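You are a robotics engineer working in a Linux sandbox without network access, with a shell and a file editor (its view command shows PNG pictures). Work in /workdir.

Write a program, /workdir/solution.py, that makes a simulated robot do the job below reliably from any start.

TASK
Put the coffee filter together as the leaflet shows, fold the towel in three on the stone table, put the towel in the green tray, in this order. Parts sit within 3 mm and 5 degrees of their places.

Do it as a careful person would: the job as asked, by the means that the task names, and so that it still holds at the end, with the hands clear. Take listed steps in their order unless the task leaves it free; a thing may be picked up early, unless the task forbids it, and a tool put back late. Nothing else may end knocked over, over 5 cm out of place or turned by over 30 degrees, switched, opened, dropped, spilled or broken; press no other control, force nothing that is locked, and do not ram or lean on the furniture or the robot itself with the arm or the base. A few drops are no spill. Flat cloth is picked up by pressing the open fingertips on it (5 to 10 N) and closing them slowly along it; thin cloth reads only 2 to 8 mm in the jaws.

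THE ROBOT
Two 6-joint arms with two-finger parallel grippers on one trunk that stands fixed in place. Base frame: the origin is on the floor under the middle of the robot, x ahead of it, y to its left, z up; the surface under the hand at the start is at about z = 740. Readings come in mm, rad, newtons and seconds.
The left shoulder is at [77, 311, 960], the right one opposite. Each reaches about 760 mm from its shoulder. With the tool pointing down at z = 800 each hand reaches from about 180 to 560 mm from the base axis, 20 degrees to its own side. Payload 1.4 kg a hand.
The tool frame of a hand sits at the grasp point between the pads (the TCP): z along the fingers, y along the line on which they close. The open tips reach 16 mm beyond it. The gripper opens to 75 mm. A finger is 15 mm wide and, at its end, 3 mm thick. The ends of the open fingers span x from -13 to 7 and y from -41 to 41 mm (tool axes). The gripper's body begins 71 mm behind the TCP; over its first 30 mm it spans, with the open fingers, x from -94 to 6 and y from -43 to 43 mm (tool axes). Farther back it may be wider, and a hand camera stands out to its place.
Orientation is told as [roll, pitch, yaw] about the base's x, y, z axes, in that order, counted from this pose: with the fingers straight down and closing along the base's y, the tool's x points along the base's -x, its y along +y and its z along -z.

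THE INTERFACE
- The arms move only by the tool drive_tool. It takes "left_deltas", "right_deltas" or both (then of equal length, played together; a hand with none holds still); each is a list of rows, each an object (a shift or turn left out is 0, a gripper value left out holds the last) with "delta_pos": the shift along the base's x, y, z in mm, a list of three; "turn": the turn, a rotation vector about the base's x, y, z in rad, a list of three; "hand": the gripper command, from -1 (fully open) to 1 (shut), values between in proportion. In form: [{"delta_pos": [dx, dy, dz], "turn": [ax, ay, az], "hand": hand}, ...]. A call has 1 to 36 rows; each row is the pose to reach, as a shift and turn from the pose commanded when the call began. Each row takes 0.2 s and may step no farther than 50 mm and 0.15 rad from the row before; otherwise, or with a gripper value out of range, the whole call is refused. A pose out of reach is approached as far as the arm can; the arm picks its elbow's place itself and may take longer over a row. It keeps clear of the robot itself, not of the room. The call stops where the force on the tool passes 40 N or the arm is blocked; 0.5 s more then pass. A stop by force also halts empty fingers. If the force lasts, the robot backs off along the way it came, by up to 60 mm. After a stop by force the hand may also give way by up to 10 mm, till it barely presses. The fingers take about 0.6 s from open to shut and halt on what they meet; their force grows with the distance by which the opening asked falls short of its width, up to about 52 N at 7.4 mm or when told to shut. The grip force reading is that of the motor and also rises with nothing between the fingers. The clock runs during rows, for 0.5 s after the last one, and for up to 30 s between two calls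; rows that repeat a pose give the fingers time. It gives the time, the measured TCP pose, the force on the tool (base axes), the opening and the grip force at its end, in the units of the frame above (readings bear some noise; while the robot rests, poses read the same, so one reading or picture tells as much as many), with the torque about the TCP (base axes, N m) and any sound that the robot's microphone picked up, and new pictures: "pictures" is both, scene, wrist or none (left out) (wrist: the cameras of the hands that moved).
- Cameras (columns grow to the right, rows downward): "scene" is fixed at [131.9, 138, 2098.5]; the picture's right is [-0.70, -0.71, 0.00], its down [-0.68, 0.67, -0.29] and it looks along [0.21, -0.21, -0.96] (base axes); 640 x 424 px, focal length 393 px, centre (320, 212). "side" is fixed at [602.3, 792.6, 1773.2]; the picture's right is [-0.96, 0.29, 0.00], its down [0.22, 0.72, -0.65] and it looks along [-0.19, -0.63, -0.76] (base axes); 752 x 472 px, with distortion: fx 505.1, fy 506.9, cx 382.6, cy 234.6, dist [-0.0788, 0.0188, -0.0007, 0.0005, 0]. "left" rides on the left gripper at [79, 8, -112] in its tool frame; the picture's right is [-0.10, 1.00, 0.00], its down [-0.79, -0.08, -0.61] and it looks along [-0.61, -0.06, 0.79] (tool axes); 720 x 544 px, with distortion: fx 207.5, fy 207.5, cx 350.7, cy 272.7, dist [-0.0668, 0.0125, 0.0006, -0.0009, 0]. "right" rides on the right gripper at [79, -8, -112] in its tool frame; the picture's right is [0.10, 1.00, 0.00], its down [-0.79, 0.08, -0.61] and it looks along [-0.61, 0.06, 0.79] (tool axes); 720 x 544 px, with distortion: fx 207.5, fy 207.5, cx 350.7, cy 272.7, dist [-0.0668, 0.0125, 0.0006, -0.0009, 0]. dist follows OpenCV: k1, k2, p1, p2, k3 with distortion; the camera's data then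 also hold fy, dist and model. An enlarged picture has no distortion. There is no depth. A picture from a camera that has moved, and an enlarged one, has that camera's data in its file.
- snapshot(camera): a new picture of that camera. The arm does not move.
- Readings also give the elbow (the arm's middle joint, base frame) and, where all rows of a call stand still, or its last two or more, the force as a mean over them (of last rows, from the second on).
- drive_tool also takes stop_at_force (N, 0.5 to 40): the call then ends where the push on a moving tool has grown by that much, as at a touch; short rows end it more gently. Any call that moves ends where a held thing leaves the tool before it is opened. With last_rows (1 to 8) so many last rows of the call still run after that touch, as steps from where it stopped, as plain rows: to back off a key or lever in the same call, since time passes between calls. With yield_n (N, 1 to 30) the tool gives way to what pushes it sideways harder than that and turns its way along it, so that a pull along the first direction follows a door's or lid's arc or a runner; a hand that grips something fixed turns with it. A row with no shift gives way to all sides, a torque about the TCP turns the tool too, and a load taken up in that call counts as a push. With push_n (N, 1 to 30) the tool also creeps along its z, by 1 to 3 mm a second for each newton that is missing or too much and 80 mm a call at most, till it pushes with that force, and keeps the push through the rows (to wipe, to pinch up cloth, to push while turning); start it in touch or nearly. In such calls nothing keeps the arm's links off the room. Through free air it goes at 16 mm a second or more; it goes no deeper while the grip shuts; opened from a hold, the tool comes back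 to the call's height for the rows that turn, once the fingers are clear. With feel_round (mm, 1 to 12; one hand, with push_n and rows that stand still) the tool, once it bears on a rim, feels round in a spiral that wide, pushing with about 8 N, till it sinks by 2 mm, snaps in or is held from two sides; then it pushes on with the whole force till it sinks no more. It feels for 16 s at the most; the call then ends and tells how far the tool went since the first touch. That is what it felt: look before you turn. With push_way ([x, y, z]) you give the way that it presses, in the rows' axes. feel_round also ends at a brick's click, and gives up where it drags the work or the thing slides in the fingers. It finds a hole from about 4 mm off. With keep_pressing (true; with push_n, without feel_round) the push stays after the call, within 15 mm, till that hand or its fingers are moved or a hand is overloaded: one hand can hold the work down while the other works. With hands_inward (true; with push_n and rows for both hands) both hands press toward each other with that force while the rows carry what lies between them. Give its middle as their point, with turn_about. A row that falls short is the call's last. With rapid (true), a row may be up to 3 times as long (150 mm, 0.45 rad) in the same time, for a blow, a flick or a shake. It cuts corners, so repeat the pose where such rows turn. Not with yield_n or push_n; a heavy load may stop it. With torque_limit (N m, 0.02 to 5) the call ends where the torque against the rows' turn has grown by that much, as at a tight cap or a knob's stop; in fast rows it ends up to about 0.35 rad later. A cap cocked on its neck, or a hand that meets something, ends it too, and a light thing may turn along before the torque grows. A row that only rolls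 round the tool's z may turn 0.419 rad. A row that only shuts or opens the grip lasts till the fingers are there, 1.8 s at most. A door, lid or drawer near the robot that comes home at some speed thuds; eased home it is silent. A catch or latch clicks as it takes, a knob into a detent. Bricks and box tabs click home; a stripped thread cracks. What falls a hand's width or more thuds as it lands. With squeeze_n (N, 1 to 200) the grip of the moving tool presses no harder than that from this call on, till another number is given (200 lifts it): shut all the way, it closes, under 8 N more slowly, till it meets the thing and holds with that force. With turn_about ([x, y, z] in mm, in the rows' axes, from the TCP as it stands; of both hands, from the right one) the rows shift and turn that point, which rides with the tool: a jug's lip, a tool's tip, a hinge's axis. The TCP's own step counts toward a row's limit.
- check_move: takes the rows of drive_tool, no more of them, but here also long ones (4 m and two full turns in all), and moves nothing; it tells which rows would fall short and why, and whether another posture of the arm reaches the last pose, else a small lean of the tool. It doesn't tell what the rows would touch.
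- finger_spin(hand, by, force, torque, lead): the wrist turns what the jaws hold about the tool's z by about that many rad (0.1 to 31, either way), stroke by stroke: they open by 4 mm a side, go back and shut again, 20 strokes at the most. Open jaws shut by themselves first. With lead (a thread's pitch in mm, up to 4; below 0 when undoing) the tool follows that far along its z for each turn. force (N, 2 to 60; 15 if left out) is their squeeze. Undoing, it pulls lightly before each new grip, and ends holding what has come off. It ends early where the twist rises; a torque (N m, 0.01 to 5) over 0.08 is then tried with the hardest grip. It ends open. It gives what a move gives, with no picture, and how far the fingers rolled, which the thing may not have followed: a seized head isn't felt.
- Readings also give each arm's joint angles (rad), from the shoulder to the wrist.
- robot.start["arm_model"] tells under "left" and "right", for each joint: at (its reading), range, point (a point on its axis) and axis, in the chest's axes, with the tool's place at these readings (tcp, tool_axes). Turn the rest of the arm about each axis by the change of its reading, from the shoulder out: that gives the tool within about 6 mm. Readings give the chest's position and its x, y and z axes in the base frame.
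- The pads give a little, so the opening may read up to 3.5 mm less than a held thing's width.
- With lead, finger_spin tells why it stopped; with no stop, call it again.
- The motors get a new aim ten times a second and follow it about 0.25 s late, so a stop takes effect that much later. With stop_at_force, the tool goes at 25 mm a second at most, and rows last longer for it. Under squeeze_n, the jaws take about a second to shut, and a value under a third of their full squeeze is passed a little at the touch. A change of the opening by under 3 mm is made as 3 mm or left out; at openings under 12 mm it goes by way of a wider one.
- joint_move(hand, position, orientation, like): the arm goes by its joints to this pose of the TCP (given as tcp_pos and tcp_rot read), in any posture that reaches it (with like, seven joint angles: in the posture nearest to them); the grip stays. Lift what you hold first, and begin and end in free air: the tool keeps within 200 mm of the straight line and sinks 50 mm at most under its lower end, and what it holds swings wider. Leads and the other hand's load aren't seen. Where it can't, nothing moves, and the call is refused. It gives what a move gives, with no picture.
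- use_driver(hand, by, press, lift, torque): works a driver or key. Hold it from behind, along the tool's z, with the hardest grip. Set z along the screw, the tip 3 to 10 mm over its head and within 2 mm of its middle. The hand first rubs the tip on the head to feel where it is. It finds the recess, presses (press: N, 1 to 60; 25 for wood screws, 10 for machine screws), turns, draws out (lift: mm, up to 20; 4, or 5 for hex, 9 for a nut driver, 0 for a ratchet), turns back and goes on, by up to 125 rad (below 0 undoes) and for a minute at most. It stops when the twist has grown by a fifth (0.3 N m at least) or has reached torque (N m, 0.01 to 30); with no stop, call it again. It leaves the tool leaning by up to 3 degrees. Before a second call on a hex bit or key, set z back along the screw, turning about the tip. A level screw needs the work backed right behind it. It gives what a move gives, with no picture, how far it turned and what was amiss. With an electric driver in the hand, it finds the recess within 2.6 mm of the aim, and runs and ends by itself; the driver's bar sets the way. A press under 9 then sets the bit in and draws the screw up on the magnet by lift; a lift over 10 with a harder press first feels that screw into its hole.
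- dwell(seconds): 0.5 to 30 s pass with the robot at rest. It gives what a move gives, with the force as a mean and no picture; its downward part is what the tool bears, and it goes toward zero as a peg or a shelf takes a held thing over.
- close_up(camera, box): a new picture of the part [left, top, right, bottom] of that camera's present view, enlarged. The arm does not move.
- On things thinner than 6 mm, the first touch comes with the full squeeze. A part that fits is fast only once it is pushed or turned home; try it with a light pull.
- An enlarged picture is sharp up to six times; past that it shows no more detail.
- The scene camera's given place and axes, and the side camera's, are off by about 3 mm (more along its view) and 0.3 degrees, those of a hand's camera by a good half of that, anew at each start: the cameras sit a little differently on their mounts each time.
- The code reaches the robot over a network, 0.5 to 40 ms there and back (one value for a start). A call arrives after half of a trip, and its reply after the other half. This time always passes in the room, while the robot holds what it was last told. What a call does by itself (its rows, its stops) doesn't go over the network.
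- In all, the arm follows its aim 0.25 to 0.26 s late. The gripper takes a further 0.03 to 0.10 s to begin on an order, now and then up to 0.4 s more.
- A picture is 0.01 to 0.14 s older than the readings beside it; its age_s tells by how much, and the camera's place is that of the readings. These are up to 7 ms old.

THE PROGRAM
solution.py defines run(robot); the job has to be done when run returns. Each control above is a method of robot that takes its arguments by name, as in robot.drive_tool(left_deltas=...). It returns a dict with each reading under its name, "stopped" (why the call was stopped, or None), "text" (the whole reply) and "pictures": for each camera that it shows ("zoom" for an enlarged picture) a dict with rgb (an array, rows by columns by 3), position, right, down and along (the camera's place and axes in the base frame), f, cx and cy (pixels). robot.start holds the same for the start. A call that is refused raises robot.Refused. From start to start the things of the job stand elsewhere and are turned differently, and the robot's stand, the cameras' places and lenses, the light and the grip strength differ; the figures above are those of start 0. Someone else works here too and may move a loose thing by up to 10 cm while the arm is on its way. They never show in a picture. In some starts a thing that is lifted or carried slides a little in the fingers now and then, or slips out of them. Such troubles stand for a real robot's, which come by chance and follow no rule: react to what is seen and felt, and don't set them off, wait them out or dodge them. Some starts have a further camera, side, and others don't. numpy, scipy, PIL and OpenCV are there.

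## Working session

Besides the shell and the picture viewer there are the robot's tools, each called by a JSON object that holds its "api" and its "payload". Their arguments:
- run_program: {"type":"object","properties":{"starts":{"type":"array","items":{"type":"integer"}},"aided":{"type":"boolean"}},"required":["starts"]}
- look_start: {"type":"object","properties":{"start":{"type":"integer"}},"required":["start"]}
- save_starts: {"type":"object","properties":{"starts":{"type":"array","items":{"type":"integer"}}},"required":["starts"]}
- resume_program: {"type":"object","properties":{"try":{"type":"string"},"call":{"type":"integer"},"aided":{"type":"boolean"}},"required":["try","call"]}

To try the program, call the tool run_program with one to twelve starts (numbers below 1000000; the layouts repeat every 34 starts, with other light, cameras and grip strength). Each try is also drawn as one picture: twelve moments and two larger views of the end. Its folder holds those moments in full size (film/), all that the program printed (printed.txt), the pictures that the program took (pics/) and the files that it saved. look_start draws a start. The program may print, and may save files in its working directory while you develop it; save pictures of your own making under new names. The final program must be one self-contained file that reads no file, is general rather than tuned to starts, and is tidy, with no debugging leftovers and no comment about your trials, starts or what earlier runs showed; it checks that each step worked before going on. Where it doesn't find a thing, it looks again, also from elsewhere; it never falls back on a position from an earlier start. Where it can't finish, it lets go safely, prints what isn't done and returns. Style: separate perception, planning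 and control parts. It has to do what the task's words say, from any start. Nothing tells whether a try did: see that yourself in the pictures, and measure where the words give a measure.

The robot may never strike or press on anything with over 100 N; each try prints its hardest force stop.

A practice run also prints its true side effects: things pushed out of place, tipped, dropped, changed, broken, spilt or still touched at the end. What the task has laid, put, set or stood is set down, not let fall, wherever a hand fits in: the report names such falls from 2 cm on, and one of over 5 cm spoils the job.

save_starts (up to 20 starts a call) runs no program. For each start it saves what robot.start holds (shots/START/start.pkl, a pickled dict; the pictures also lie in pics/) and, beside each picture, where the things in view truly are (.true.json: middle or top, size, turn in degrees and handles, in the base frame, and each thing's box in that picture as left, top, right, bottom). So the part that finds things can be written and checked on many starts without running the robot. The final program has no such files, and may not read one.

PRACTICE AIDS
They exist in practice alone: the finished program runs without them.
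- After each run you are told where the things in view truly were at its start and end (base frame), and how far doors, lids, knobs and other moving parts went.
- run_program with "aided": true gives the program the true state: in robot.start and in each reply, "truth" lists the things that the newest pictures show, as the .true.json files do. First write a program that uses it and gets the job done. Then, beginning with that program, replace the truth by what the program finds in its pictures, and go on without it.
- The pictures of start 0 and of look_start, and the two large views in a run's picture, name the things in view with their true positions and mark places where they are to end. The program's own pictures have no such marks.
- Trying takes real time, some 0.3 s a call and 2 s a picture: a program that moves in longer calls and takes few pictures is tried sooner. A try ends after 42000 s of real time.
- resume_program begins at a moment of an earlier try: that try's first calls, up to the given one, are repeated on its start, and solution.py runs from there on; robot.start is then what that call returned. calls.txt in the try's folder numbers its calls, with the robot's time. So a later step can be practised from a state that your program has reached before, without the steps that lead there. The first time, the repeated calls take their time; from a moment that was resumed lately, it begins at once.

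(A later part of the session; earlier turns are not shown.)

```bash
cd /workdir; cat src/a_head.py src/f_plan.py src/fa_plan_filter.py
```

```text
"""Assemble the coffee filter, fold the towel in three and lay it in the green tray.

Lengths are in mm, angles in rad, and places in the robot's base frame.
"""
import copy
import itertools

import cv2
import numpy as np
from scipy import ndimage
from scipy.spatial.transform import Rotation

TABLE_Z = 740.0
BOARD_SIZE, BOARD_Z = (300.0, 130.0), TABLE_Z + 8
TRAY_SIZE, TRAY_RIM_Z, TRAY_FLOOR_Z = (340.0, 180.0), TABLE_Z + 22, TABLE_Z + 4
TOWEL_LENGTH, TOWEL_WIDTH = 380.0, 280.0
FULL_OPENING, FINGERTIP = 75.0, np.array([-3.0, 0.0, 16.0])
SIDES = ("left", "right")
UP = np.array([0.0, 0.0, 1.0])


class Failure(Exception):
    """A step could not be done."""


# ======================================================================== planning: ways for the hands

CAMERA = np.array([79.0, 0.0, -112.0])
HAND_BALLS = np.array([(-3, 0, 5), (-25, 0, -30), (-42, 0, -114), CAMERA, (-44, 0, -150), (-44, 0, -200),
                       (-44, 0, -240)], float)
BALL_RADII = np.array([30, 35, 65, 28, 42, 45, 45, 40, 40, 40, 40, 42], float)
SHADE_RADII = np.r_[BALL_RADII[:len(HAND_BALLS)], 60, 58, 55, 48, 42, 45, 45, 55, 70, 82]
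TRAVEL_Z = 935.0


def arm_balls(arm, position, axes):
    """The middles of the balls that cover the hand, its camera and the forearm."""
    hand = position[..., None, :] + np.swapaxes(axes @ HAND_BALLS.T, -1, -2)
    return np.concatenate([hand, arm.kinematics.forearm(position, axes)], axis=-2)


def arm_gap(arms, poses):
    """The least gap between the arms in these poses; an arm without poses stays where it is."""
    left, right = (arm_balls(arms[side], *poses.get(side, arms[side].aim)) for side in SIDES)
    gaps = np.linalg.norm(left[..., None, :] - right[..., None, :, :], axis=-1) - BALL_RADII - BALL_RADII[:, None]
    return np.nanmin(gaps)


def behind_robot(arms, eye, xy):
    """Which points on the table these arms and their platform hide from an eye."""
    rays = at(xy, TABLE_Z) - eye
    hidden = platform_space(eye + rays * max(eye[2] - 850, 0) / (eye[2] - TABLE_Z)) < 0
    rays /= np.linalg.norm(rays, axis=-1, keepdims=True)
    for arm in arms:
        upper_arm = np.linspace(*arm.kinematics.chain(arm.angles)[2][1:3], 5)
        for ball, radius in zip(np.r_[arm_balls(arm, *arm.pose), upper_arm] - eye, SHADE_RADII):
            hidden |= rays @ ball > np.sqrt(ball @ ball - radius ** 2)
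    return hidden


def outside(*excesses):
    """The distance from a box, given by how far a point lies beyond each of its faces."""
    excess = np.array(np.broadcast_arrays(*excesses))
    return np.linalg.norm(np.maximum(excess, 0), axis=0) + np.minimum(excess.max(axis=0), 0)


def platform_space(xy):
    """How far points on the table are from being under the robot's platform."""
    return outside(xy[..., 0] - 160, abs(xy[..., 1]) - 425)


def table_frame(tray, board):
    """The part of the table that may be used. The tray and the board stand side by side along its front edge."""
    frame = Rect((tray.middle + board.middle) / 2, angle_of(board.middle - tray.middle) - np.pi / 2, 0, 0)
    return Rect(frame.point(65, 0), frame.angle, 500, norm(board.middle - tray.middle) + 500)


class Room:
    """The space on and over the table. Posts are what stands up from it: x, y, radius and top."""

    def __init__(self, table, tray, board, posts):
        self.table, self.tray, self.board, self.posts = table, tray, board, list(posts)

    def bare(self):
        return Room(self.table, self.tray, self.board, [])

    def with_board(self, board):
        """The room after the board, with what stands on it, has gone to another place."""
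        return Room(self.table, self.tray, board,
                    [(*board.point(*self.board.local(post)), *post[2:]) if self.board.distance(post) < 0 else post
                     for post in self.posts])

    def floor_space(self, xy):
        """How far points on the table are from its bounds and from all that stands on it."""
        return np.min([-self.table.distance(xy), self.tray.distance(xy), self.board.distance(xy),
                       self.post_space(xy)], axis=0)

    def finger_space(self, xy):
        """The same for a fingertip, which may also go into the tray but keeps wider of its rim."""
        return np.min([15 - self.table.distance(xy), abs(self.tray.distance(xy) + 2) - 12, self.board.distance(xy),
                       self.post_space(xy)], axis=0)

    def tray_space(self, xy):
        """The same for the rim of the tray, which may go farther back beside the leaflet."""
        along, across = np.moveaxis(self.table.local(xy), -1, 0)
        return np.min([along + 305, 400 - along, self.table.width / 2 + 25 - abs(across),
                       outside(280 - along, -60 - across), self.board.distance(xy), self.post_space(xy) - 10], axis=0)

    def post_space(self, xy):
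        return np.min([np.linalg.norm(xy[..., :2] - post[:2], axis=-1) - post[2] for post in self.posts], axis=0)

    def ball_space(self, arm, balls):
        """The least gap between an arm's balls and the table, leaflet, walls, the arms' stands and the posts."""
        x, y, z = np.moveaxis(balls, -1, 0)
        along, across = np.moveaxis(self.table.local(balls), -1, 0)
        gaps = [z - TABLE_Z + 1000 * (np.arange(len(BALL_RADII)) < 2), 470 - along, outside(265 - along, z - 1020),
                across + self.table.width / 2 + 15, outside(x - 150, abs(y) - 420, z - 850)]
        stands = [(*arm.kinematics.base, 62.0, 1000.0), (*arm.kinematics.base * [1, -1], 112.0, 1000.0)]
        for px, py, radius, top in self.posts + stands:
            gaps.append(outside(np.hypot(x - px, y - py) - radius, z - top))
        return np.min(np.min(gaps, axis=0) - BALL_RADII, axis=-1)


def stance(xy, z, yaw, roll=0.0):
    """Where the fingertips are, and how the hand is turned and rolled; its tilt is left to the planner."""
    return np.array([xy[0], xy[1], z, yaw, roll], float)


def at_height(place, z):
    """A stance over or under another."""
    return np.r_[place[:2], z, place[3:]]


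def cheapest_chain(costs, change):
    """The choices, one for each stage, with the least sum of their costs and of those of each change of choice."""
    total, links = costs[0], []
    for cost in costs[1:]:
        links.append(np.argmin(total + change, axis=1))
        total = np.min(total + change, axis=1) + cost
    chosen = [int(total.argmin())]
    for link in links[::-1]:
        chosen.insert(0, link[chosen[0]])
    return chosen


class Route:
    """Tool poses that take the fingertips of one or both hands, in step, through their stances.

    lack is the most by which a pose falls short of room or reach. With an endless step only the
    stances themselves are judged.
    """

    TILTS = np.arange(-0.5, 1.31, 0.05)
    MARGIN = 14.0

    def __init__(self, room, arms, ways, step=45.0, best_tilt=0.1):
        self.room, self.arms, self.best_tilt = room, arms, best_tilt
        rows, first_tilts = {}, {}
        for side in ways:
            position, axes = arms[side].aim
            roll, pitch, yaw = angles_of(axes)
            rows[side], first_tilts[side] = [np.r_[position + axes @ FINGERTIP, yaw, roll]], -pitch
        for goals, size in zip(zip(*ways.values()), np.broadcast_to(step, len(next(iter(ways.values()))))):
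            moves = [goal - rows[side][-1] for side, goal in zip(ways, goals)]
            count = int(np.ceil(max(max(norm(move[:3]) / size, 375 * norm(move[3:]) / size, 0.5) for move in moves)))
            for side, move in zip(ways, moves):
                rows[side] += [rows[side][-1] + move * (i + 1) / count for i in range(count)]
        self.poses, self.tilts, self.lack = {}, {}, 0.0
        for side in ways:
            self.choose_tilts(side, np.array(rows[side][1:]), first_tilts[side], 1000 / np.max(step))
        self.arm_gap = arm_gap(arms, self.poses)
        self.lack = max(self.lack, min(self.MARGIN + 3, arm_gap(arms, {}) - 3) - self.arm_gap)

    def choose_tilts(self, side, stances, first, stiffness):
        """The smoothest outward tilts near the best one with which the arm reaches the stances and keeps clear."""
        arm = self.arms[side]
        axes = attitude(stances[:, 4:], -self.TILTS, stances[:, 3:4])
        positions = stances[:, None, :3] - axes @ FINGERTIP
        lack = np.nan_to_num(np.maximum(self.MARGIN - self.room.ball_space(arm, arm_balls(arm, positions, axes)), 0))
        lack += 3.0 * ~arm.reaches(positions, axes) + 100.0 * ~arm.reaches(positions, axes, 0.0)
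        change = stiffness * (self.TILTS[:, None] - self.TILTS) ** 2
        costs = [stiffness * (self.TILTS - first) ** 2, *(10 * lack + abs(self.TILTS - self.best_tilt))]
        chosen = cheapest_chain(costs, change)[1:]
        index = np.arange(len(stances)), np.array(chosen)
        self.poses[side], self.tilts[side] = (positions[index], axes[index]), self.TILTS[chosen]
        self.lack = max(self.lack, float(lack[index].max()))

    def paths(self, openings=None):
        return {side: [(p, r, openings and openings[side]) for p, r in zip(*poses)]
                for side, poses in self.poses.items()}


# ======================================================================== planning: the filter

PAD = np.array([-2.0, 0.0, 9.0])
CLEARANCE = 35.0
PLATFORM_X, PLATFORM_Z = 175.0, 858.0


def jaw_width(kind):
    return min(kind.grip_width + 22, FULL_OPENING)


def slips(held):
    """Where a part, given in the tool's frame, may be after it has slid or swung between the pads."""
    slides = np.arange(0, held.kind.height - held.kind.grip_level + 4, 7)
    for slide, swing in itertools.product(slides, (0, -0.25, 0.25, -0.5, 0.5)):
        turn = rotation([0, swing, 0])
        yield held.moved(turn, PAD - turn @ (PAD + slide * held.axis))


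def is_firm(held):
    """Whether a part, given in the tool's frame, still lies deep enough between the pads."""
    kind = held.kind
    return (PAD - held.point(kind.grip_level)) @ held.axis < min(kind.height - kind.grip_level + 0.5, 9)


def post_gap(points, posts):
    """The distance of points from the posts and from the robot's platform."""
    x, y, z = np.moveaxis(points, -1, 0)
    gaps = [outside(np.hypot(x - px, y - py) - radius, z - top) for px, py, radius, top in posts]
    return np.min(gaps + [outside(x - PLATFORM_X, z - PLATFORM_Z)], axis=0)


def hand_gap(position, axes, opening, posts):
    """The least gap round a hand with its jaws at this opening."""
    half = opening / 2
    balls = np.array([(-3, half + 1, 9, 8), (-5, half + 2, -10, 11), (-10, half + 2, -38, 17), (-22, half + 2, -22, 12),
                      (-45, half + 2, -48, 16), (-20, 25, -88, 24), (-72, 25, -88, 24), (-42, 0, -125, 62),
                      (*CAMERA, 28)])
    balls = np.r_[balls, balls * [1, -1, 1, 1]]
    middles = position[..., None, :] + np.swapaxes(axes @ balls[:, :3].T, -1, -2)
    return np.min(post_gap(middles, posts) - balls[:, 3], axis=-1)


def in_sight(position, axes, point, posts):
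    """Whether the camera of a hand in this pose has a free view of a point."""
    eye = position + axes @ CAMERA
    ray = point + (eye - point)[..., None, :] * np.linspace(0.1, 0.9, 17)[:, None]
    return post_gap(ray, [post for post in posts if norm(point[:2] - post[:2]) > 20]).min(axis=-1) > 3


class FilterPlanner:
    """Chooses the cup's site, and how the hand is turned to take and to set each part."""

    TILTS = np.arange(-0.6, 1.21, 0.1)[:, None]
    TURNS = np.linspace(-1.8, 1.8, 19)

    def __init__(self, room, arms):
        self.room, self.arms = room, arms
        self.arm = min(arms.values(), key=lambda arm: norm(arm.kinematics.base - room.board.middle))

    @property
    def board(self):
        return self.room.board

    def freedom(self, kind, grips, axes, others):
        """For each attitude, the room round a hand with its pads at these points; -inf where it has none."""
        worth, posts = [], [other.post() for other in others]
        for grip in grips:
            position = grip - axes @ PAD
            space = np.nan_to_num(self.room.ball_space(self.arm, arm_balls(self.arm, position, axes)))
            room = np.minimum(hand_gap(position, axes, jaw_width(kind), posts), space - 3)
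            worth.append(np.where(self.arm.reaches(position, axes) & (room > 0), np.minimum(room, 12), -np.inf))
        return np.min(worth, axis=0)

    def holds(self, part, others, lift, most_tilt=np.inf):
        """Hand attitudes on a part, by tilt and turn, and the worth of each from its seat up to lift."""
        yaws = self.arm.kinematics.bearing(part.centre) + self.TURNS
        axes = turn_onto(UP, part.axis) @ attitude(0.0, -np.minimum(self.TILTS, most_tilt), yaws)
        grips = [part.point(part.kind.grip_level + level) for level in (0.0, lift)]
        watched = in_sight(grips[1] - axes @ PAD, axes, part.centre, [other.post() for other in others])
        return axes, (self.freedom(part.kind, grips, axes, others) + 6 * watched
                      - 20 * abs(self.TILTS - 0.3) - 2 * abs(self.TURNS))

    def grasps(self, part, goal, others):
        """Pairs of attitudes in which the hand takes a part and sets it in its goal, the best first.

        A part that only an outstretched hand can take is set down leaning a little, to keep the wrist off the table.
        """
        under = [other for other in others if norm((other.centre - goal.centre)[:2]) < 20]
        entry = max([other.point(other.kind.height)[2] - goal.point(0)[2] for other in under] + [0.0])
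        take, take_worth = self.holds(part, others, CLEARANCE)
        give, give_worth = self.holds(goal, [other for other in others if other not in under], entry + CLEARANCE, 0.9)
        worth = take_worth + give_worth.max(axis=1, keepdims=True)
        if under:
            worth[(self.TILTS[:, 0] < 0.15) | (self.TILTS[:, 0] > (0.75 if part.kind is CHAMBER else 0.55))] = -np.inf
        order = zip(*np.unravel_index(np.argsort(-worth, axis=None), worth.shape))
        return [(take[i, j], give[i, give_worth[i].argmax()]) for i, j in order if np.isfinite(worth[i, j])]

    def rightings(self, part, others):
        """Moves that stand a fallen part up, the best first, then those that lay it across the arm's reach for that.

        A move gives the attitudes in which the hand takes the part and sets it down, and where the pads then are.
        """
        kind, kinematics, moves = part.kind, self.arm.kinematics, []
        grip, tilts, turns = part.point(kind.grip_level), np.arange(-1.0, 1.01, 0.1)[:, None], np.linspace(-1.4, 1.4, 5)
        take_turns = wrap(angle_of(part.axis) + [0, np.pi] - kinematics.bearing(grip))
        takes = attitude(0.0, -tilts, kinematics.bearing(grip) + take_turns)
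        take_worth = self.freedom(kind, [grip + rise * UP for rise in (0, 40, 80)], takes, others) - 6 * abs(tilts)
        tipping = np.arctan2(kind.radius, kind.grip_level)
        levels = kind.radius * np.sin(part.tilt), max(kind.grip_level, 20), kind.grip_level + 60
        for spot in [spot for spot in self.spots(part, others) if self.board.distance(spot.centre) < -32][::8]:
            gives = attitude(0.0, -tilts, kinematics.bearing(spot.centre) + turns)
            laid, stood = (self.freedom(kind, map(spot.point, levels[first:]), gives, others) - 6 * abs(tilts)
                           - abs(norm(spot.centre[:2] - kinematics.base) - 350) / 15 for first in (0, 1))
            for i, j in np.argwhere(np.isfinite(take_worth) & (abs(take_turns) < 2.0)):
                lean = np.arccos(np.clip(gives[..., 2, :] @ (part.axis @ takes[i, j]), -1, 1))
                across = (abs(lean - part.tilt) < 0.05) & (abs(turns) > 1.3)
                worth = np.select([lean < 0.72 * tipping, across], [stood - 22 * lean / tipping, laid - 100], -np.inf)
                worth += take_worth[i, j] - 4 * abs(turns - take_turns[j])
                best = np.unravel_index(worth.argmax(), worth.shape)
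                height = max(kind.grip_level * np.cos(lean[best]), 0) + kind.radius * np.sin(lean[best])
                moves.append((worth[best], takes[i, j], gives[best], spot.point(height)))
        return [move[1:] for move in sorted(moves, key=by_worth, reverse=True) if np.isfinite(move[0])]

    def ground(self, xy):
        return BOARD_Z if self.board.distance(xy) < 0 else TABLE_Z

    def standing(self, kind, xy):
        return Part(kind, at(xy, self.ground(xy) + kind.level))

    def likeness(self, part, foot):
        """How well a fit shows, and how well its height suits a part with its foot so high over the ground."""
        ground = part.point(0) - foot * UP
        on_board = (part.tilt < 0.07 or foot) and self.board.distance(ground) < 3
        error = part.lowest - foot - (BOARD_Z if on_board else TABLE_Z)
        return part.seen - (error / 12) ** 2 - (part.tilt > 0.5)

    def stands_firm(self, cup):
        """Whether the cup stands level and clear of the board's edge, even if it is nudged outward."""
        outward = heading(self.arm.kinematics.bearing(cup.centre))
        edges = self.board.distance(cup.point(0)[:2] + np.outer([0, 10], outward))
        return cup.tilt < 0.06 and (edges.max() < -14 or edges.min() > 30)

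    def can_build(self, cup, others):
        """Whether the hand can set the other parts on the cup where it stands, and see its rim meanwhile."""
        tilts, bearing = abs(self.TILTS[:, 0] - 0.35) < 0.2, self.arm.kinematics.bearing(cup.centre)
        near_rim = cup.centre - at(CUP.radius * heading(bearing), 0)
        return (self.stands_firm(cup) and in_sight(cup.centre + 70 * UP, attitude(0.0, -0.4, bearing), near_rim, [])
                and all(np.isfinite(self.holds(seated(kind, cup), others, CLEARANCE + 25)[1][tilts]).any()
                        for kind in (CHAMBER, LID)))

    def drawback(self, cup):
        """How far a site is from the arm's steadiest reach, and how much it is in the towel's way.

        A robot at a slant to the table has to push the board aside, which needs the stack at its near end.
        """
        xy, table = cup.point(0)[:2], self.room.table
        along, across = table.local(xy) - table.local(self.board.middle)
        if abs(table.angle) > 0.6:
            return max(along + 105, 0) + 2 * max(across + 10, 0)
        return max(abs(norm(xy - self.arm.kinematics.base) - 360) - 50, 0) + max(-across, 0)

    def spots(self, part, others):
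        """A part as it would stand on the free spots of the board, the nearest or, for the cup, the best first."""
        def cost(spot):
            site = 8 * self.drawback(spot) - 2 * min(-self.board.distance(spot.centre), 35) if part.kind is CUP else 0
            return site + norm((spot.point(0) - part.point(0))[:2])

        spots = [self.standing(part.kind, xy) for xy in self.board.point(*np.mgrid[-125:126:8, -40:41:8].reshape(2, -1))
                 if all(norm(xy - other.post()[:2]) > other.post()[2] + part.post()[2] + 15 for other in others)]
        return sorted(spots, key=cost)

    def look_routes(self, point, z, others):
        """Routes to poses from which the hand's camera looks down on a point at a slant, from several sides."""
        bearing, posts = self.arm.kinematics.bearing(point), [other.post() for other in others]
        for turn in (0, 0.8, -0.8, 1.5, -1.5):
            for back in (10, 60, -30, 110):
                way = [stance(point[:2] - back * heading(bearing + turn), z, bearing + turn)]
                route = Route(self.room, self.arms, {self.arm.side: way}, 45.0, 0.25)
                if route.lack <= 0 and in_sight(*(poses[-1] for poses in route.poses[self.arm.side]), point, posts):
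                    yield route
                    break


def seated(kind, cup):
    """A part of this kind in its place on the cup."""
    return Part(kind, cup.point(kind.seat + kind.level), cup.axis)
```

```bash
cd /workdir; cat src/l_filter_job.py
```

```text
# ======================================================================== the job: the filter

def best_worth(row):
    return max(map(by_worth, row.values()), default=-np.inf)


def best_part(row):
    return max(row.values(), key=by_worth)[1]


class FilterJob:
    """Stack the chamber on the cup, lower the plunger into it and put the lid on."""

    ORDER = (CUP, CHAMBER, PLUNGER, LID)
    TOPS = (None, CUP, CHAMBER, CHAMBER, LID)
    COCKED = 0.11

    def __init__(self, bench):
        self.bench, self.rig = bench, bench.rig
        self.planner = FilterPlanner(bench.room, self.rig.arms)
        self.arm = self.planner.arm
        self.side = self.arm.side
        self.loose, self.cup, self.built, self.sitings, self.carried = {}, None, 0, 0, None

    def run(self):
        troubles = 0
        for _ in range(20):
            try:
                if not self.loose:
                    self.survey()
                if self.built < 4 and not self.advance():
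                    self.loose = {}
            except Failure:
                self.put_down()
                self.loose, troubles = {}, troubles + 1
                if troubles > 2:
                    raise
            if self.built == 4:
                self.bench.posts = [self.top().post()]
                return
        raise Failure(f"the {self.ORDER[self.built].name} does not go into its place")

    def confirm(self):
        """See that the stack still stands whole, and put its lid back if that has come off."""
        self.planner.room = self.bench.room
        self.cup.centre[:2] += np.subtract(self.bench.posts[0], self.top().post())[:2]
        top = self.top()
        if not any(self.in_place(LID, self.look_at(top, 9.0)) for _ in self.viewpoints(top.centre, 3)):
            self.loose, self.built = {}, 3
            self.run()

    def advance(self):
        """Bring the next part to its place, or nearer to it; tells whether all is still known."""
        planner = self.planner
        part = next((part for part in self.loose.values() if part.lies), self.loose.get(self.ORDER[self.built]))
        if part is None:
            return False
        if part.lies:
            return self.stand_up(part)
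        others = self.others(part.kind)
        if part.kind is CUP:
            fit_to_build = planner.can_build(part, others)
            limit = np.inf if not fit_to_build else -1 if self.sitings > 1 else planner.drawback(part) - 25
            move = self.relocation(part, lambda cup: planner.drawback(cup) < limit and planner.can_build(cup, others))
            if move or not fit_to_build:
                moved = self.relocate(part, move)
                self.sitings += moved
                return moved
            self.book(part)
            return True
        goal = seated(part.kind, self.cup)
        attitudes = self.grasp(part, goal)
        if attitudes is None:
            return self.relocate(part, self.relocation(part, lambda spot: len(planner.grasps(spot, goal, others)) > 8))
        return self.add(part, *attitudes)

    # ---- what stands where

    def top(self):
        return seated(self.TOPS[self.built], self.cup)

    def others(self, kind):
        return [part for part in self.loose.values() if part.kind is not kind] + ([self.top()] if self.built else [])

    def safe_z(self):
        return max([part.post()[3] for part in self.others(None)] + [BOARD_Z + CHAMBER.height + 8]) + 22

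    def restack(self, top):
        """Take the place of the whole stack from that of its top part."""
        self.cup = Part(CUP, top.point(CUP.level - top.kind.seat), top.axis)

    def book(self, top):
        self.loose.pop(self.ORDER[self.built], None)
        self.built += 1
        self.restack(top)

    def look(self, middle, radius):
        return Sight(self.rig.close_up(self.side, around(middle, radius)), self.bench.table_colours[self.side])

    def look_at(self, part, reach):
        return self.look(part.centre, part.kind.radius + reach + 12).track(part, reach, 4.0, 0.1)

    def viewpoints(self, point, count):
        """Take the hand to one place after another from which it sees a point."""
        for route in itertools.islice(self.planner.look_routes(point, self.safe_z() + 25, self.others(None)), count):
            if self.rig.play(route.paths({self.side: FULL_OPENING})):
                yield

    def sightings(self):
        """Rays to round steel faces: from the scene camera, from the hand at several places, and farther afield."""
        board, table, colours = self.planner.board, self.bench.table, self.bench.table_colours
        self.bench.park()
        scene = Sight(self.rig.close_up("scene", around(at(board.middle, BOARD_Z), 250)), colours["scene"])
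        yield scene.view.position, scene.discs(board.middle, 280, table)
        for along in (-110, 0, 110):
            for _ in self.viewpoints(at(board.point(along, 0), BOARD_Z + 70), 1):
                sight = Sight(self.rig.picture(self.side), colours[self.side])
                yield sight.view.position, sight.discs(board.middle, 280, table)
        self.bench.park()
        scene = Sight(self.rig.picture("scene"), colours["scene"])
        yield scene.view.position, scene.discs(table.middle, 560, table)

    def identify(self, eye, ray, roles):
        """For each role (a kind and the height of its foot), the worth and the fit of the round face on a ray."""
        guesses = [Part(kind, eye + ray * (BOARD_Z - 2 + foot + kind.level - eye[2]) / ray[2]) for kind, foot in roles]
        middle = np.mean([guess.centre for guess in guesses], axis=0)
        rows = []
        for _ in self.viewpoints(middle, 3):
            sight = self.look(middle, 80)
            fits = [sight.track(guess, 11.0, 8.0, 0.25) for guess in guesses]
            rows.append({role: (self.planner.likeness(part, role[1]), part) for role, part in zip(roles, fits)})
            if best_worth(rows[-1]) > 0.6 or len(rows) > 1 and max(part.seen for part in fits) < 0.15:
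                break
        return max(rows, key=best_worth, default={})

    def identify_fallen(self, eye, ray, roles):
        """The same for a tube that lies on its side, and for the lid on its back."""
        middle, row = eye + ray * (BOARD_Z + 35 - eye[2]) / ray[2], {role: (-1.0, None) for role in roles}
        sights, ground = [self.look(middle, 80) for _ in self.viewpoints(middle, 5)], self.planner.ground(middle)
        for kind, foot in roles:
            if len(sights) > 2 and not foot and kind is not PLUNGER:
                part = upturned_lid(sights, middle, ground) if kind is LID else lying_tube(kind, sights, middle, ground)
                row[kind, foot] = part.seen - (0.08 if kind is LID else 0.32), part
        return row

    def roles(self, built):
        """What is to be seen when so many parts are in place: the loose ones and the top of the stack."""
        top = [(self.TOPS[built], self.TOPS[built].seat)] if built else []
        return [(kind, 0.0) for kind in self.ORDER[built:]] + top

    def survey(self):
        """Find the loose parts and the stack, on which the next part may have come to lie, or which may be down."""
        states = [self.built, self.built + 1, 0] if self.built > 1 else [0, 2] if self.built else [0]
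        roles, rows = list(dict.fromkeys(role for built in states for role in self.roles(built))), []
        for eye, rays in self.sightings():
            for identify, doubt in ((self.identify, 0.3), (self.identify_fallen, 0.6)):
                for ray in rays:
                    known = [row for row in rows if best_part(row).shines_on(eye, ray)]
                    if all(best_worth(row) < doubt and not best_part(row).lies for row in known):
                        found = identify(eye, ray, roles)
                        if best_worth(found) > 0.3:
                            rows = [row for row in rows if not any(row is other for other in known)] + [found]
                        if self.adopt(states[0], rows):
                            return
                if any(self.adopt(built, rows) for built in states[1:]):
                    return
        raise Failure("a part of the filter is not to be found")

    def adopt(self, built, rows):
        """Take it that so many parts are in place, if the faces found bear that out."""
        roles = self.roles(built)
        choices = [[row[role] for row, role in zip(order, roles)] for order in itertools.permutations(rows, len(roles))]
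        best = max(choices, key=lambda choice: sum(map(by_worth, choice)), default=None)
        if best is None or min(map(by_worth, best)) < 0.2:
            return False
        parts = [part for _, part in best]
        cocked = built and parts[-1].kind is CHAMBER and parts[-1].tilt > self.COCKED
        if built > self.built and not cocked and not self.shows(self.ORDER[built - 1], parts[-1]):
            return False
        if cocked or built > self.built and not self.sits_right(parts[-1]):
            self.built = self.ORDER.index(parts[-1].kind)
            self.loose, self.cup = {part.kind: part for part in parts}, self.planner.standing(CUP, parts[-1].point(0))
            return True
        self.loose, self.built = {part.kind: part for part in parts[:4 - built]}, built
        if built:
            self.restack(parts[-1])
        return True

    def sits_right(self, top):
        """Whether the top of the stack is level and at its height."""
        ground = max(self.planner.ground(top.centre), self.cup.point(0)[2])
        slant = min(top.tilt, max(norm(top.axis - self.cup.axis), top.tilt - 0.05))
        return top.seen >= 0.5 and slant <= 0.06 and top.point(-top.kind.seat)[2] <= ground + 5

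    def shows(self, kind, top):
        """Whether the knob of the lid or the plunger, if that was added last, is seen at the top of the stack."""
        if kind is LID:
            places = itertools.chain([None], self.viewpoints(top.centre, 2))
            return any(self.look(top.centre, 45).knob_contrast(top) > 0.15 for _ in places)
        plunger = Part(PLUNGER, top.point(PLUNGER.seat + PLUNGER.level - CHAMBER.seat), top.axis)
        sights = (self.look(top.centre, 45) for _ in self.viewpoints(top.centre, 2))
        return kind in TUBES or any(sight.shows_knob(plunger) for sight in sights)

    def in_place(self, kind, top):
        return self.sits_right(top) and self.shows(kind, top)

    # ---- handling

    def pad(self):
        position, axes = self.arm.pose
        return position + axes @ PAD

    def placed(self, held):
        position, axes = self.arm.pose
        return held.moved(axes, position)

    def gripped(self, part):
        position, axes = self.arm.pose
        return part.moved(axes.T, -axes.T @ position)

    def holding(self, kind):
        return abs(self.arm.opening - kind.grip_width + 1.5) < 4

    def travel(self, position, axes, hanging, opening=None):
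        """Go over all parts to a pose, with something that hangs this far below the TCP."""
        z = self.safe_z() + hanging
        start, first_axes = self.arm.aim
        poses = [(at(start, max(z, start[2])), first_axes), (at(position, max(z, position[2])), axes, opening),
                 (position, axes)]
        return self.rig.play({self.side: through(self.arm.aim, poses)})

    def grip(self, part, approach):
        """Come in from this offset, shut the fingers on a part and lift it; gives it in the tool's frame."""
        rig, side, grip = self.rig, self.side, part.point(part.kind.grip_level)
        rig.nudge(side, PAD, grip + approach, 1.5)
        rig.shift(side, grip - self.pad(), stop_at_force=12.0)
        rig.nudge(side, PAD, grip, 1.2, 3)
        held, self.carried = self.gripped(part), part.kind
        rig.stand({side: [0.0]}, squeeze_n=20.0)
        rig.stand({side: [0.0] * 2}, squeeze_n=45.0)
        rig.shift(side, 20 * unit(approach))
        return held

    def pick(self, part, axes):
        """Take a part and lift it; gives it in the tool's frame, or None."""
        kind, rig, side = part.kind, self.rig, self.side
        self.travel(part.point(kind.height + 22) - axes @ PAD, axes, 20, jaw_width(kind))
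        found = self.look_at(part, 9.0)
        if found.seen < 0.5:
            rig.shift(side, (self.safe_z() + 25 - self.pad()[2]) * UP)
            fits = (self.look_at(part, 9.0) for _ in self.viewpoints(part.centre, 2))
            found = next((other for other in fits if other.seen >= 0.5), None)
            if found is None:
                return None
            self.travel(found.point(kind.height + 22) - axes @ PAD, axes, 20, jaw_width(kind))
        held = self.in_hand(self.grip(found, (kind.height + 22 - kind.grip_level) * found.axis), 5.0)
        if held is None or not is_firm(held):
            self.put_down()
            return None
        return held

    def in_hand(self, held, reach, sight=None):
        """The held part anew in the tool's frame, or None if the hand has lost it."""
        if not self.holding(held.kind):
            return None
        sight, bore = sight or self.look(self.placed(held).centre, 50), held.kind in TUBES
        found = sight.track(self.placed(held), reach, reach, reach / 30, bore=bore)
        if found.seen < 0.5:
            fits = [sight.track(self.placed(guess), 5.0, 5.0, 0.15, bore=bore) for guess in slips(held)]
            found = max([found] + [part for part in fits if part.seen > 0.5], key=lambda part: part.seen)
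        return self.gripped(found) if found.seen > 0.35 else held

    def release(self, kind):
        """Open the fingers and draw them up, clear of all parts."""
        self.rig.stand({self.side: [20.0 if kind is PLUNGER else jaw_width(kind)] * 2})
        self.carried = None
        self.rig.shift(self.side, max(self.safe_z() + 12 - self.pad()[2], kind.height - kind.grip_level + 25) * UP)

    def put_down(self):
        """Lower what the hand still holds till it stands on something, and let go."""
        if self.carried:
            if self.holding(self.carried):
                self.rig.shift(self.side, (TABLE_Z + self.carried.grip_level - self.pad()[2]) * UP, stop_at_force=10.0)
            self.release(self.carried)

    def set_down(self, held, axes, goal):
        """Stand the held part on a free spot; tells whether it stands there."""
        if norm(goal.centre - self.placed(held).centre) > 70:
            self.travel(goal.point(32) - axes @ held.point(0), axes, held.kind.grip_level + 12)
            held = self.in_hand(held, 4.0) or held
        if self.holding(held.kind):
            axes = turn_onto(axes @ held.axis, UP) @ axes if axes[2, 2] < -0.65 else axes
            self.rig.move(self.side, goal.point(14) - axes @ held.point(0), axes, step=15.0)
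            self.rig.nudge(self.side, held.point(0), goal.point(10), 2.0)
            self.rig.shift(self.side, -13 * UP, stop_at_force=10.0)
        self.release(held.kind)
        self.loose[held.kind] = self.look_at(goal, 8.0)
        return self.loose[held.kind].seen > 0.5

    def grasp(self, part, goal):
        """The best attitudes for taking a part to its goal that the robot itself finds free, or None."""
        for take, give in self.planner.grasps(part, goal, self.others(part.kind))[:30]:
            grip = part.point(part.kind.grip_level - 3) - take @ PAD
            if self.rig.is_clear({self.side: [(at(grip, SAFE_Z), take, None), (grip, take, None)]}):
                return take, give
        return None

    def relocation(self, part, suits):
        """The first spot that suits a part, with the attitudes that take it there, or None."""
        spots = filter(suits, self.planner.spots(part, self.others(part.kind)))
        for spot in itertools.islice(spots, 0, 40, 4):
            attitudes = self.grasp(part, spot)
            if attitudes:
                return spot, *attitudes
        return None

    def relocate(self, part, move):
        """Take a part to a spot or, with no such move, a neighbour out of its way; tells whether that went well."""
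        neighbours = sorted((other for other in self.loose.values() if other is not part and not other.lies),
                            key=lambda other: norm(other.centre - part.centre))
        place = part.post()[:2]
        while move is None:
            if not neighbours or norm(neighbours[0].centre[:2] - place) > 130:
                raise Failure("the hand has no room to take a part of the filter")
            part = neighbours.pop(0)
            move = self.relocation(part, lambda spot: norm(spot.centre[:2] - place) > 135)
        spot, take, give = move
        held = self.pick(part, take)
        return held is not None and self.set_down(held, give, spot)

    def stand_up(self, part):
        """Set a fallen part on its foot, or lay it where that can be done. It then has to be found anew."""
        kind, z = part.kind, self.safe_z() + 50
        grip = part.point(kind.grip_level)
        for take, give, goal in self.planner.rightings(part, self.others(kind))[:30]:
            poses = [(at(point, level) - axes @ PAD, axes) for point, level, axes in (
                (grip, z, take), (grip, grip[2], take), (grip, z, take), (goal, z, give), (goal, goal[2], give))]
            if self.rig.is_clear({self.side: through(self.arm.aim, poses, 80.0)}):
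                break
        else:
            return self.relocate(part, None)
        self.travel(grip + 45 * UP - take @ PAD, take, 50, FULL_OPENING)
        self.grip(part, 45 * UP)
        if self.holding(kind):
            self.travel(goal + 20 * UP - give @ PAD, give, 50)
            self.rig.nudge(self.side, PAD, goal + 14 * UP, 2.0)
            self.rig.shift(self.side, -22 * UP, stop_at_force=10.0)
        self.release(kind)
        return False

    def hover(self, held, axes, under, offset):
        """Bring the held part's foot to this offset from the stack's rim, and fit both anew.

        None stands for a part that is lost from the hand or from sight.
        """
        far = offset[2] > 15
        leeway = (9.0, 2.0, 0.01, 1.4) if far else (2.5, 0.7, 0.01, 1.1) if offset[2] > 0 else (3.0, 2.0, 0.03, 2.2)
        self.rig.move(self.side, under.centre + offset - axes @ held.point(0), axes, step=15.0)
        for _ in range(3):
            self.rig.nudge(self.side, held.point(0), under.centre + offset, 2.5 if far else 0.9)
            if not self.holding(held.kind):
                return None, under
            rise = max(offset[2] + held.kind.level, 0) / 2
            sight = self.look(under.centre + rise * UP, 44 + rise / 2)
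            if far or held.kind is CHAMBER:
                held = self.in_hand(held, 4.0, sight)
            under = sight.track(under, *leeway)
            if under.seen < 0.4 or far and under.tilt > self.COCKED or not is_firm(held):
                return held, None
            if far or norm((self.placed(held).point(0) - under.centre - offset)[:2]) < 1.0:
                break
        return held, under

    def slip_on(self, held, axes, under):
        """Lean the chamber or the lid, dip its low edge into the rim, sweep that to the wall and lower it."""
        out, up = unit(at(-axes[:2, 0], 0)), under.axis
        held, under = self.hover(held, rotation(0.09 * np.cross(UP, out)) @ axes, under, 6 * up - 4.5 * out)
        if held is not None and under is not None:
            for depth, ahead, tries in ((0.3, -4.5, 2), (1.0, 2.5, 4), (5.5, 2.5, 2)):
                self.rig.nudge(self.side, held.point(0), under.centre - depth * up + ahead * out, 1.3, tries)
            held = self.in_hand(held, 3.0)
        return held, under

    def lower_into(self, held, axes, under):
        """Lower the plunger down the middle of the chamber till it is just over the floor."""
        held, under = self.hover(held, axes, under, 5 * under.axis)
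        if held is not None and under is not None:
            floor = (PLUNGER.seat - CHAMBER.seat - CHAMBER.height) * under.axis
            self.rig.nudge(self.side, held.point(0), under.centre - 7 * under.axis, 1.5, 2)
            for depth in (0.5, 0.85, 0.85):
                way = under.centre + depth * floor - self.placed(held).point(0)
                if way[2] < -3:
                    self.rig.shift(self.side, way, stop_at_force=12.0)
            if (self.placed(held).point(0) - under.centre - floor)[2] < 15:
                held, found = self.hover(held, self.arm.aim[1], under, floor + 4 * under.axis)
                under = found or under
        return held, under

    def add(self, part, take, give):
        """Take a loose part and seat it on the stack; tells whether all is still known."""
        kind, held, under = part.kind, self.pick(part, take), self.top()
        if held is None:
            return False
        del self.loose[kind]
        self.travel(under.centre + 28 * UP - give @ held.point(0), give, kind.grip_level + 12)
        for misses in range(5):
            held, under = self.hover(held, turn_onto(give @ held.axis, under.axis) @ give, under, 28 * UP)
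            if held is None or under is None:
                break
            self.restack(under)
            if self.built == 1 and misses and not self.planner.stands_firm(self.cup):
                break
            insert = self.lower_into if kind is PLUNGER else self.slip_on
            held, under = insert(held, turn_onto(give @ held.axis, under.axis) @ give, under)
            if held is None or under is None:
                break
            self.restack(under)
            error = self.placed(held).point(0) - seated(kind, self.cup).point(0)
            ahead = error[:2] @ unit(-give[:2, 0])
            if error[2] < 8 if kind is PLUNGER else error[2] < 4.5 + misses / 2 and ahead > -1:
                return self.leave(kind)
            self.rig.shift(self.side, (under.centre[2] + 20 - self.placed(held).point(0)[2]) * UP)
        spots = self.planner.spots(part, self.others(kind))
        if self.holding(kind) and spots:
            self.rig.shift(self.side, 25 * UP)
            self.set_down(held, take, spots[0])
        self.put_down()
        return False

    def leave(self, kind):
        """Let go of a part on the stack and see how it sits; one that sits badly counts as loose again."""
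        self.release(kind)
        top = self.look_at(seated(self.TOPS[self.built + 1], self.cup), 9.0)
        if self.in_place(kind, top):
            self.book(top)
            return True
        self.loose[kind] = top
        return top.seen > 0.5 and kind is not PLUNGER
```

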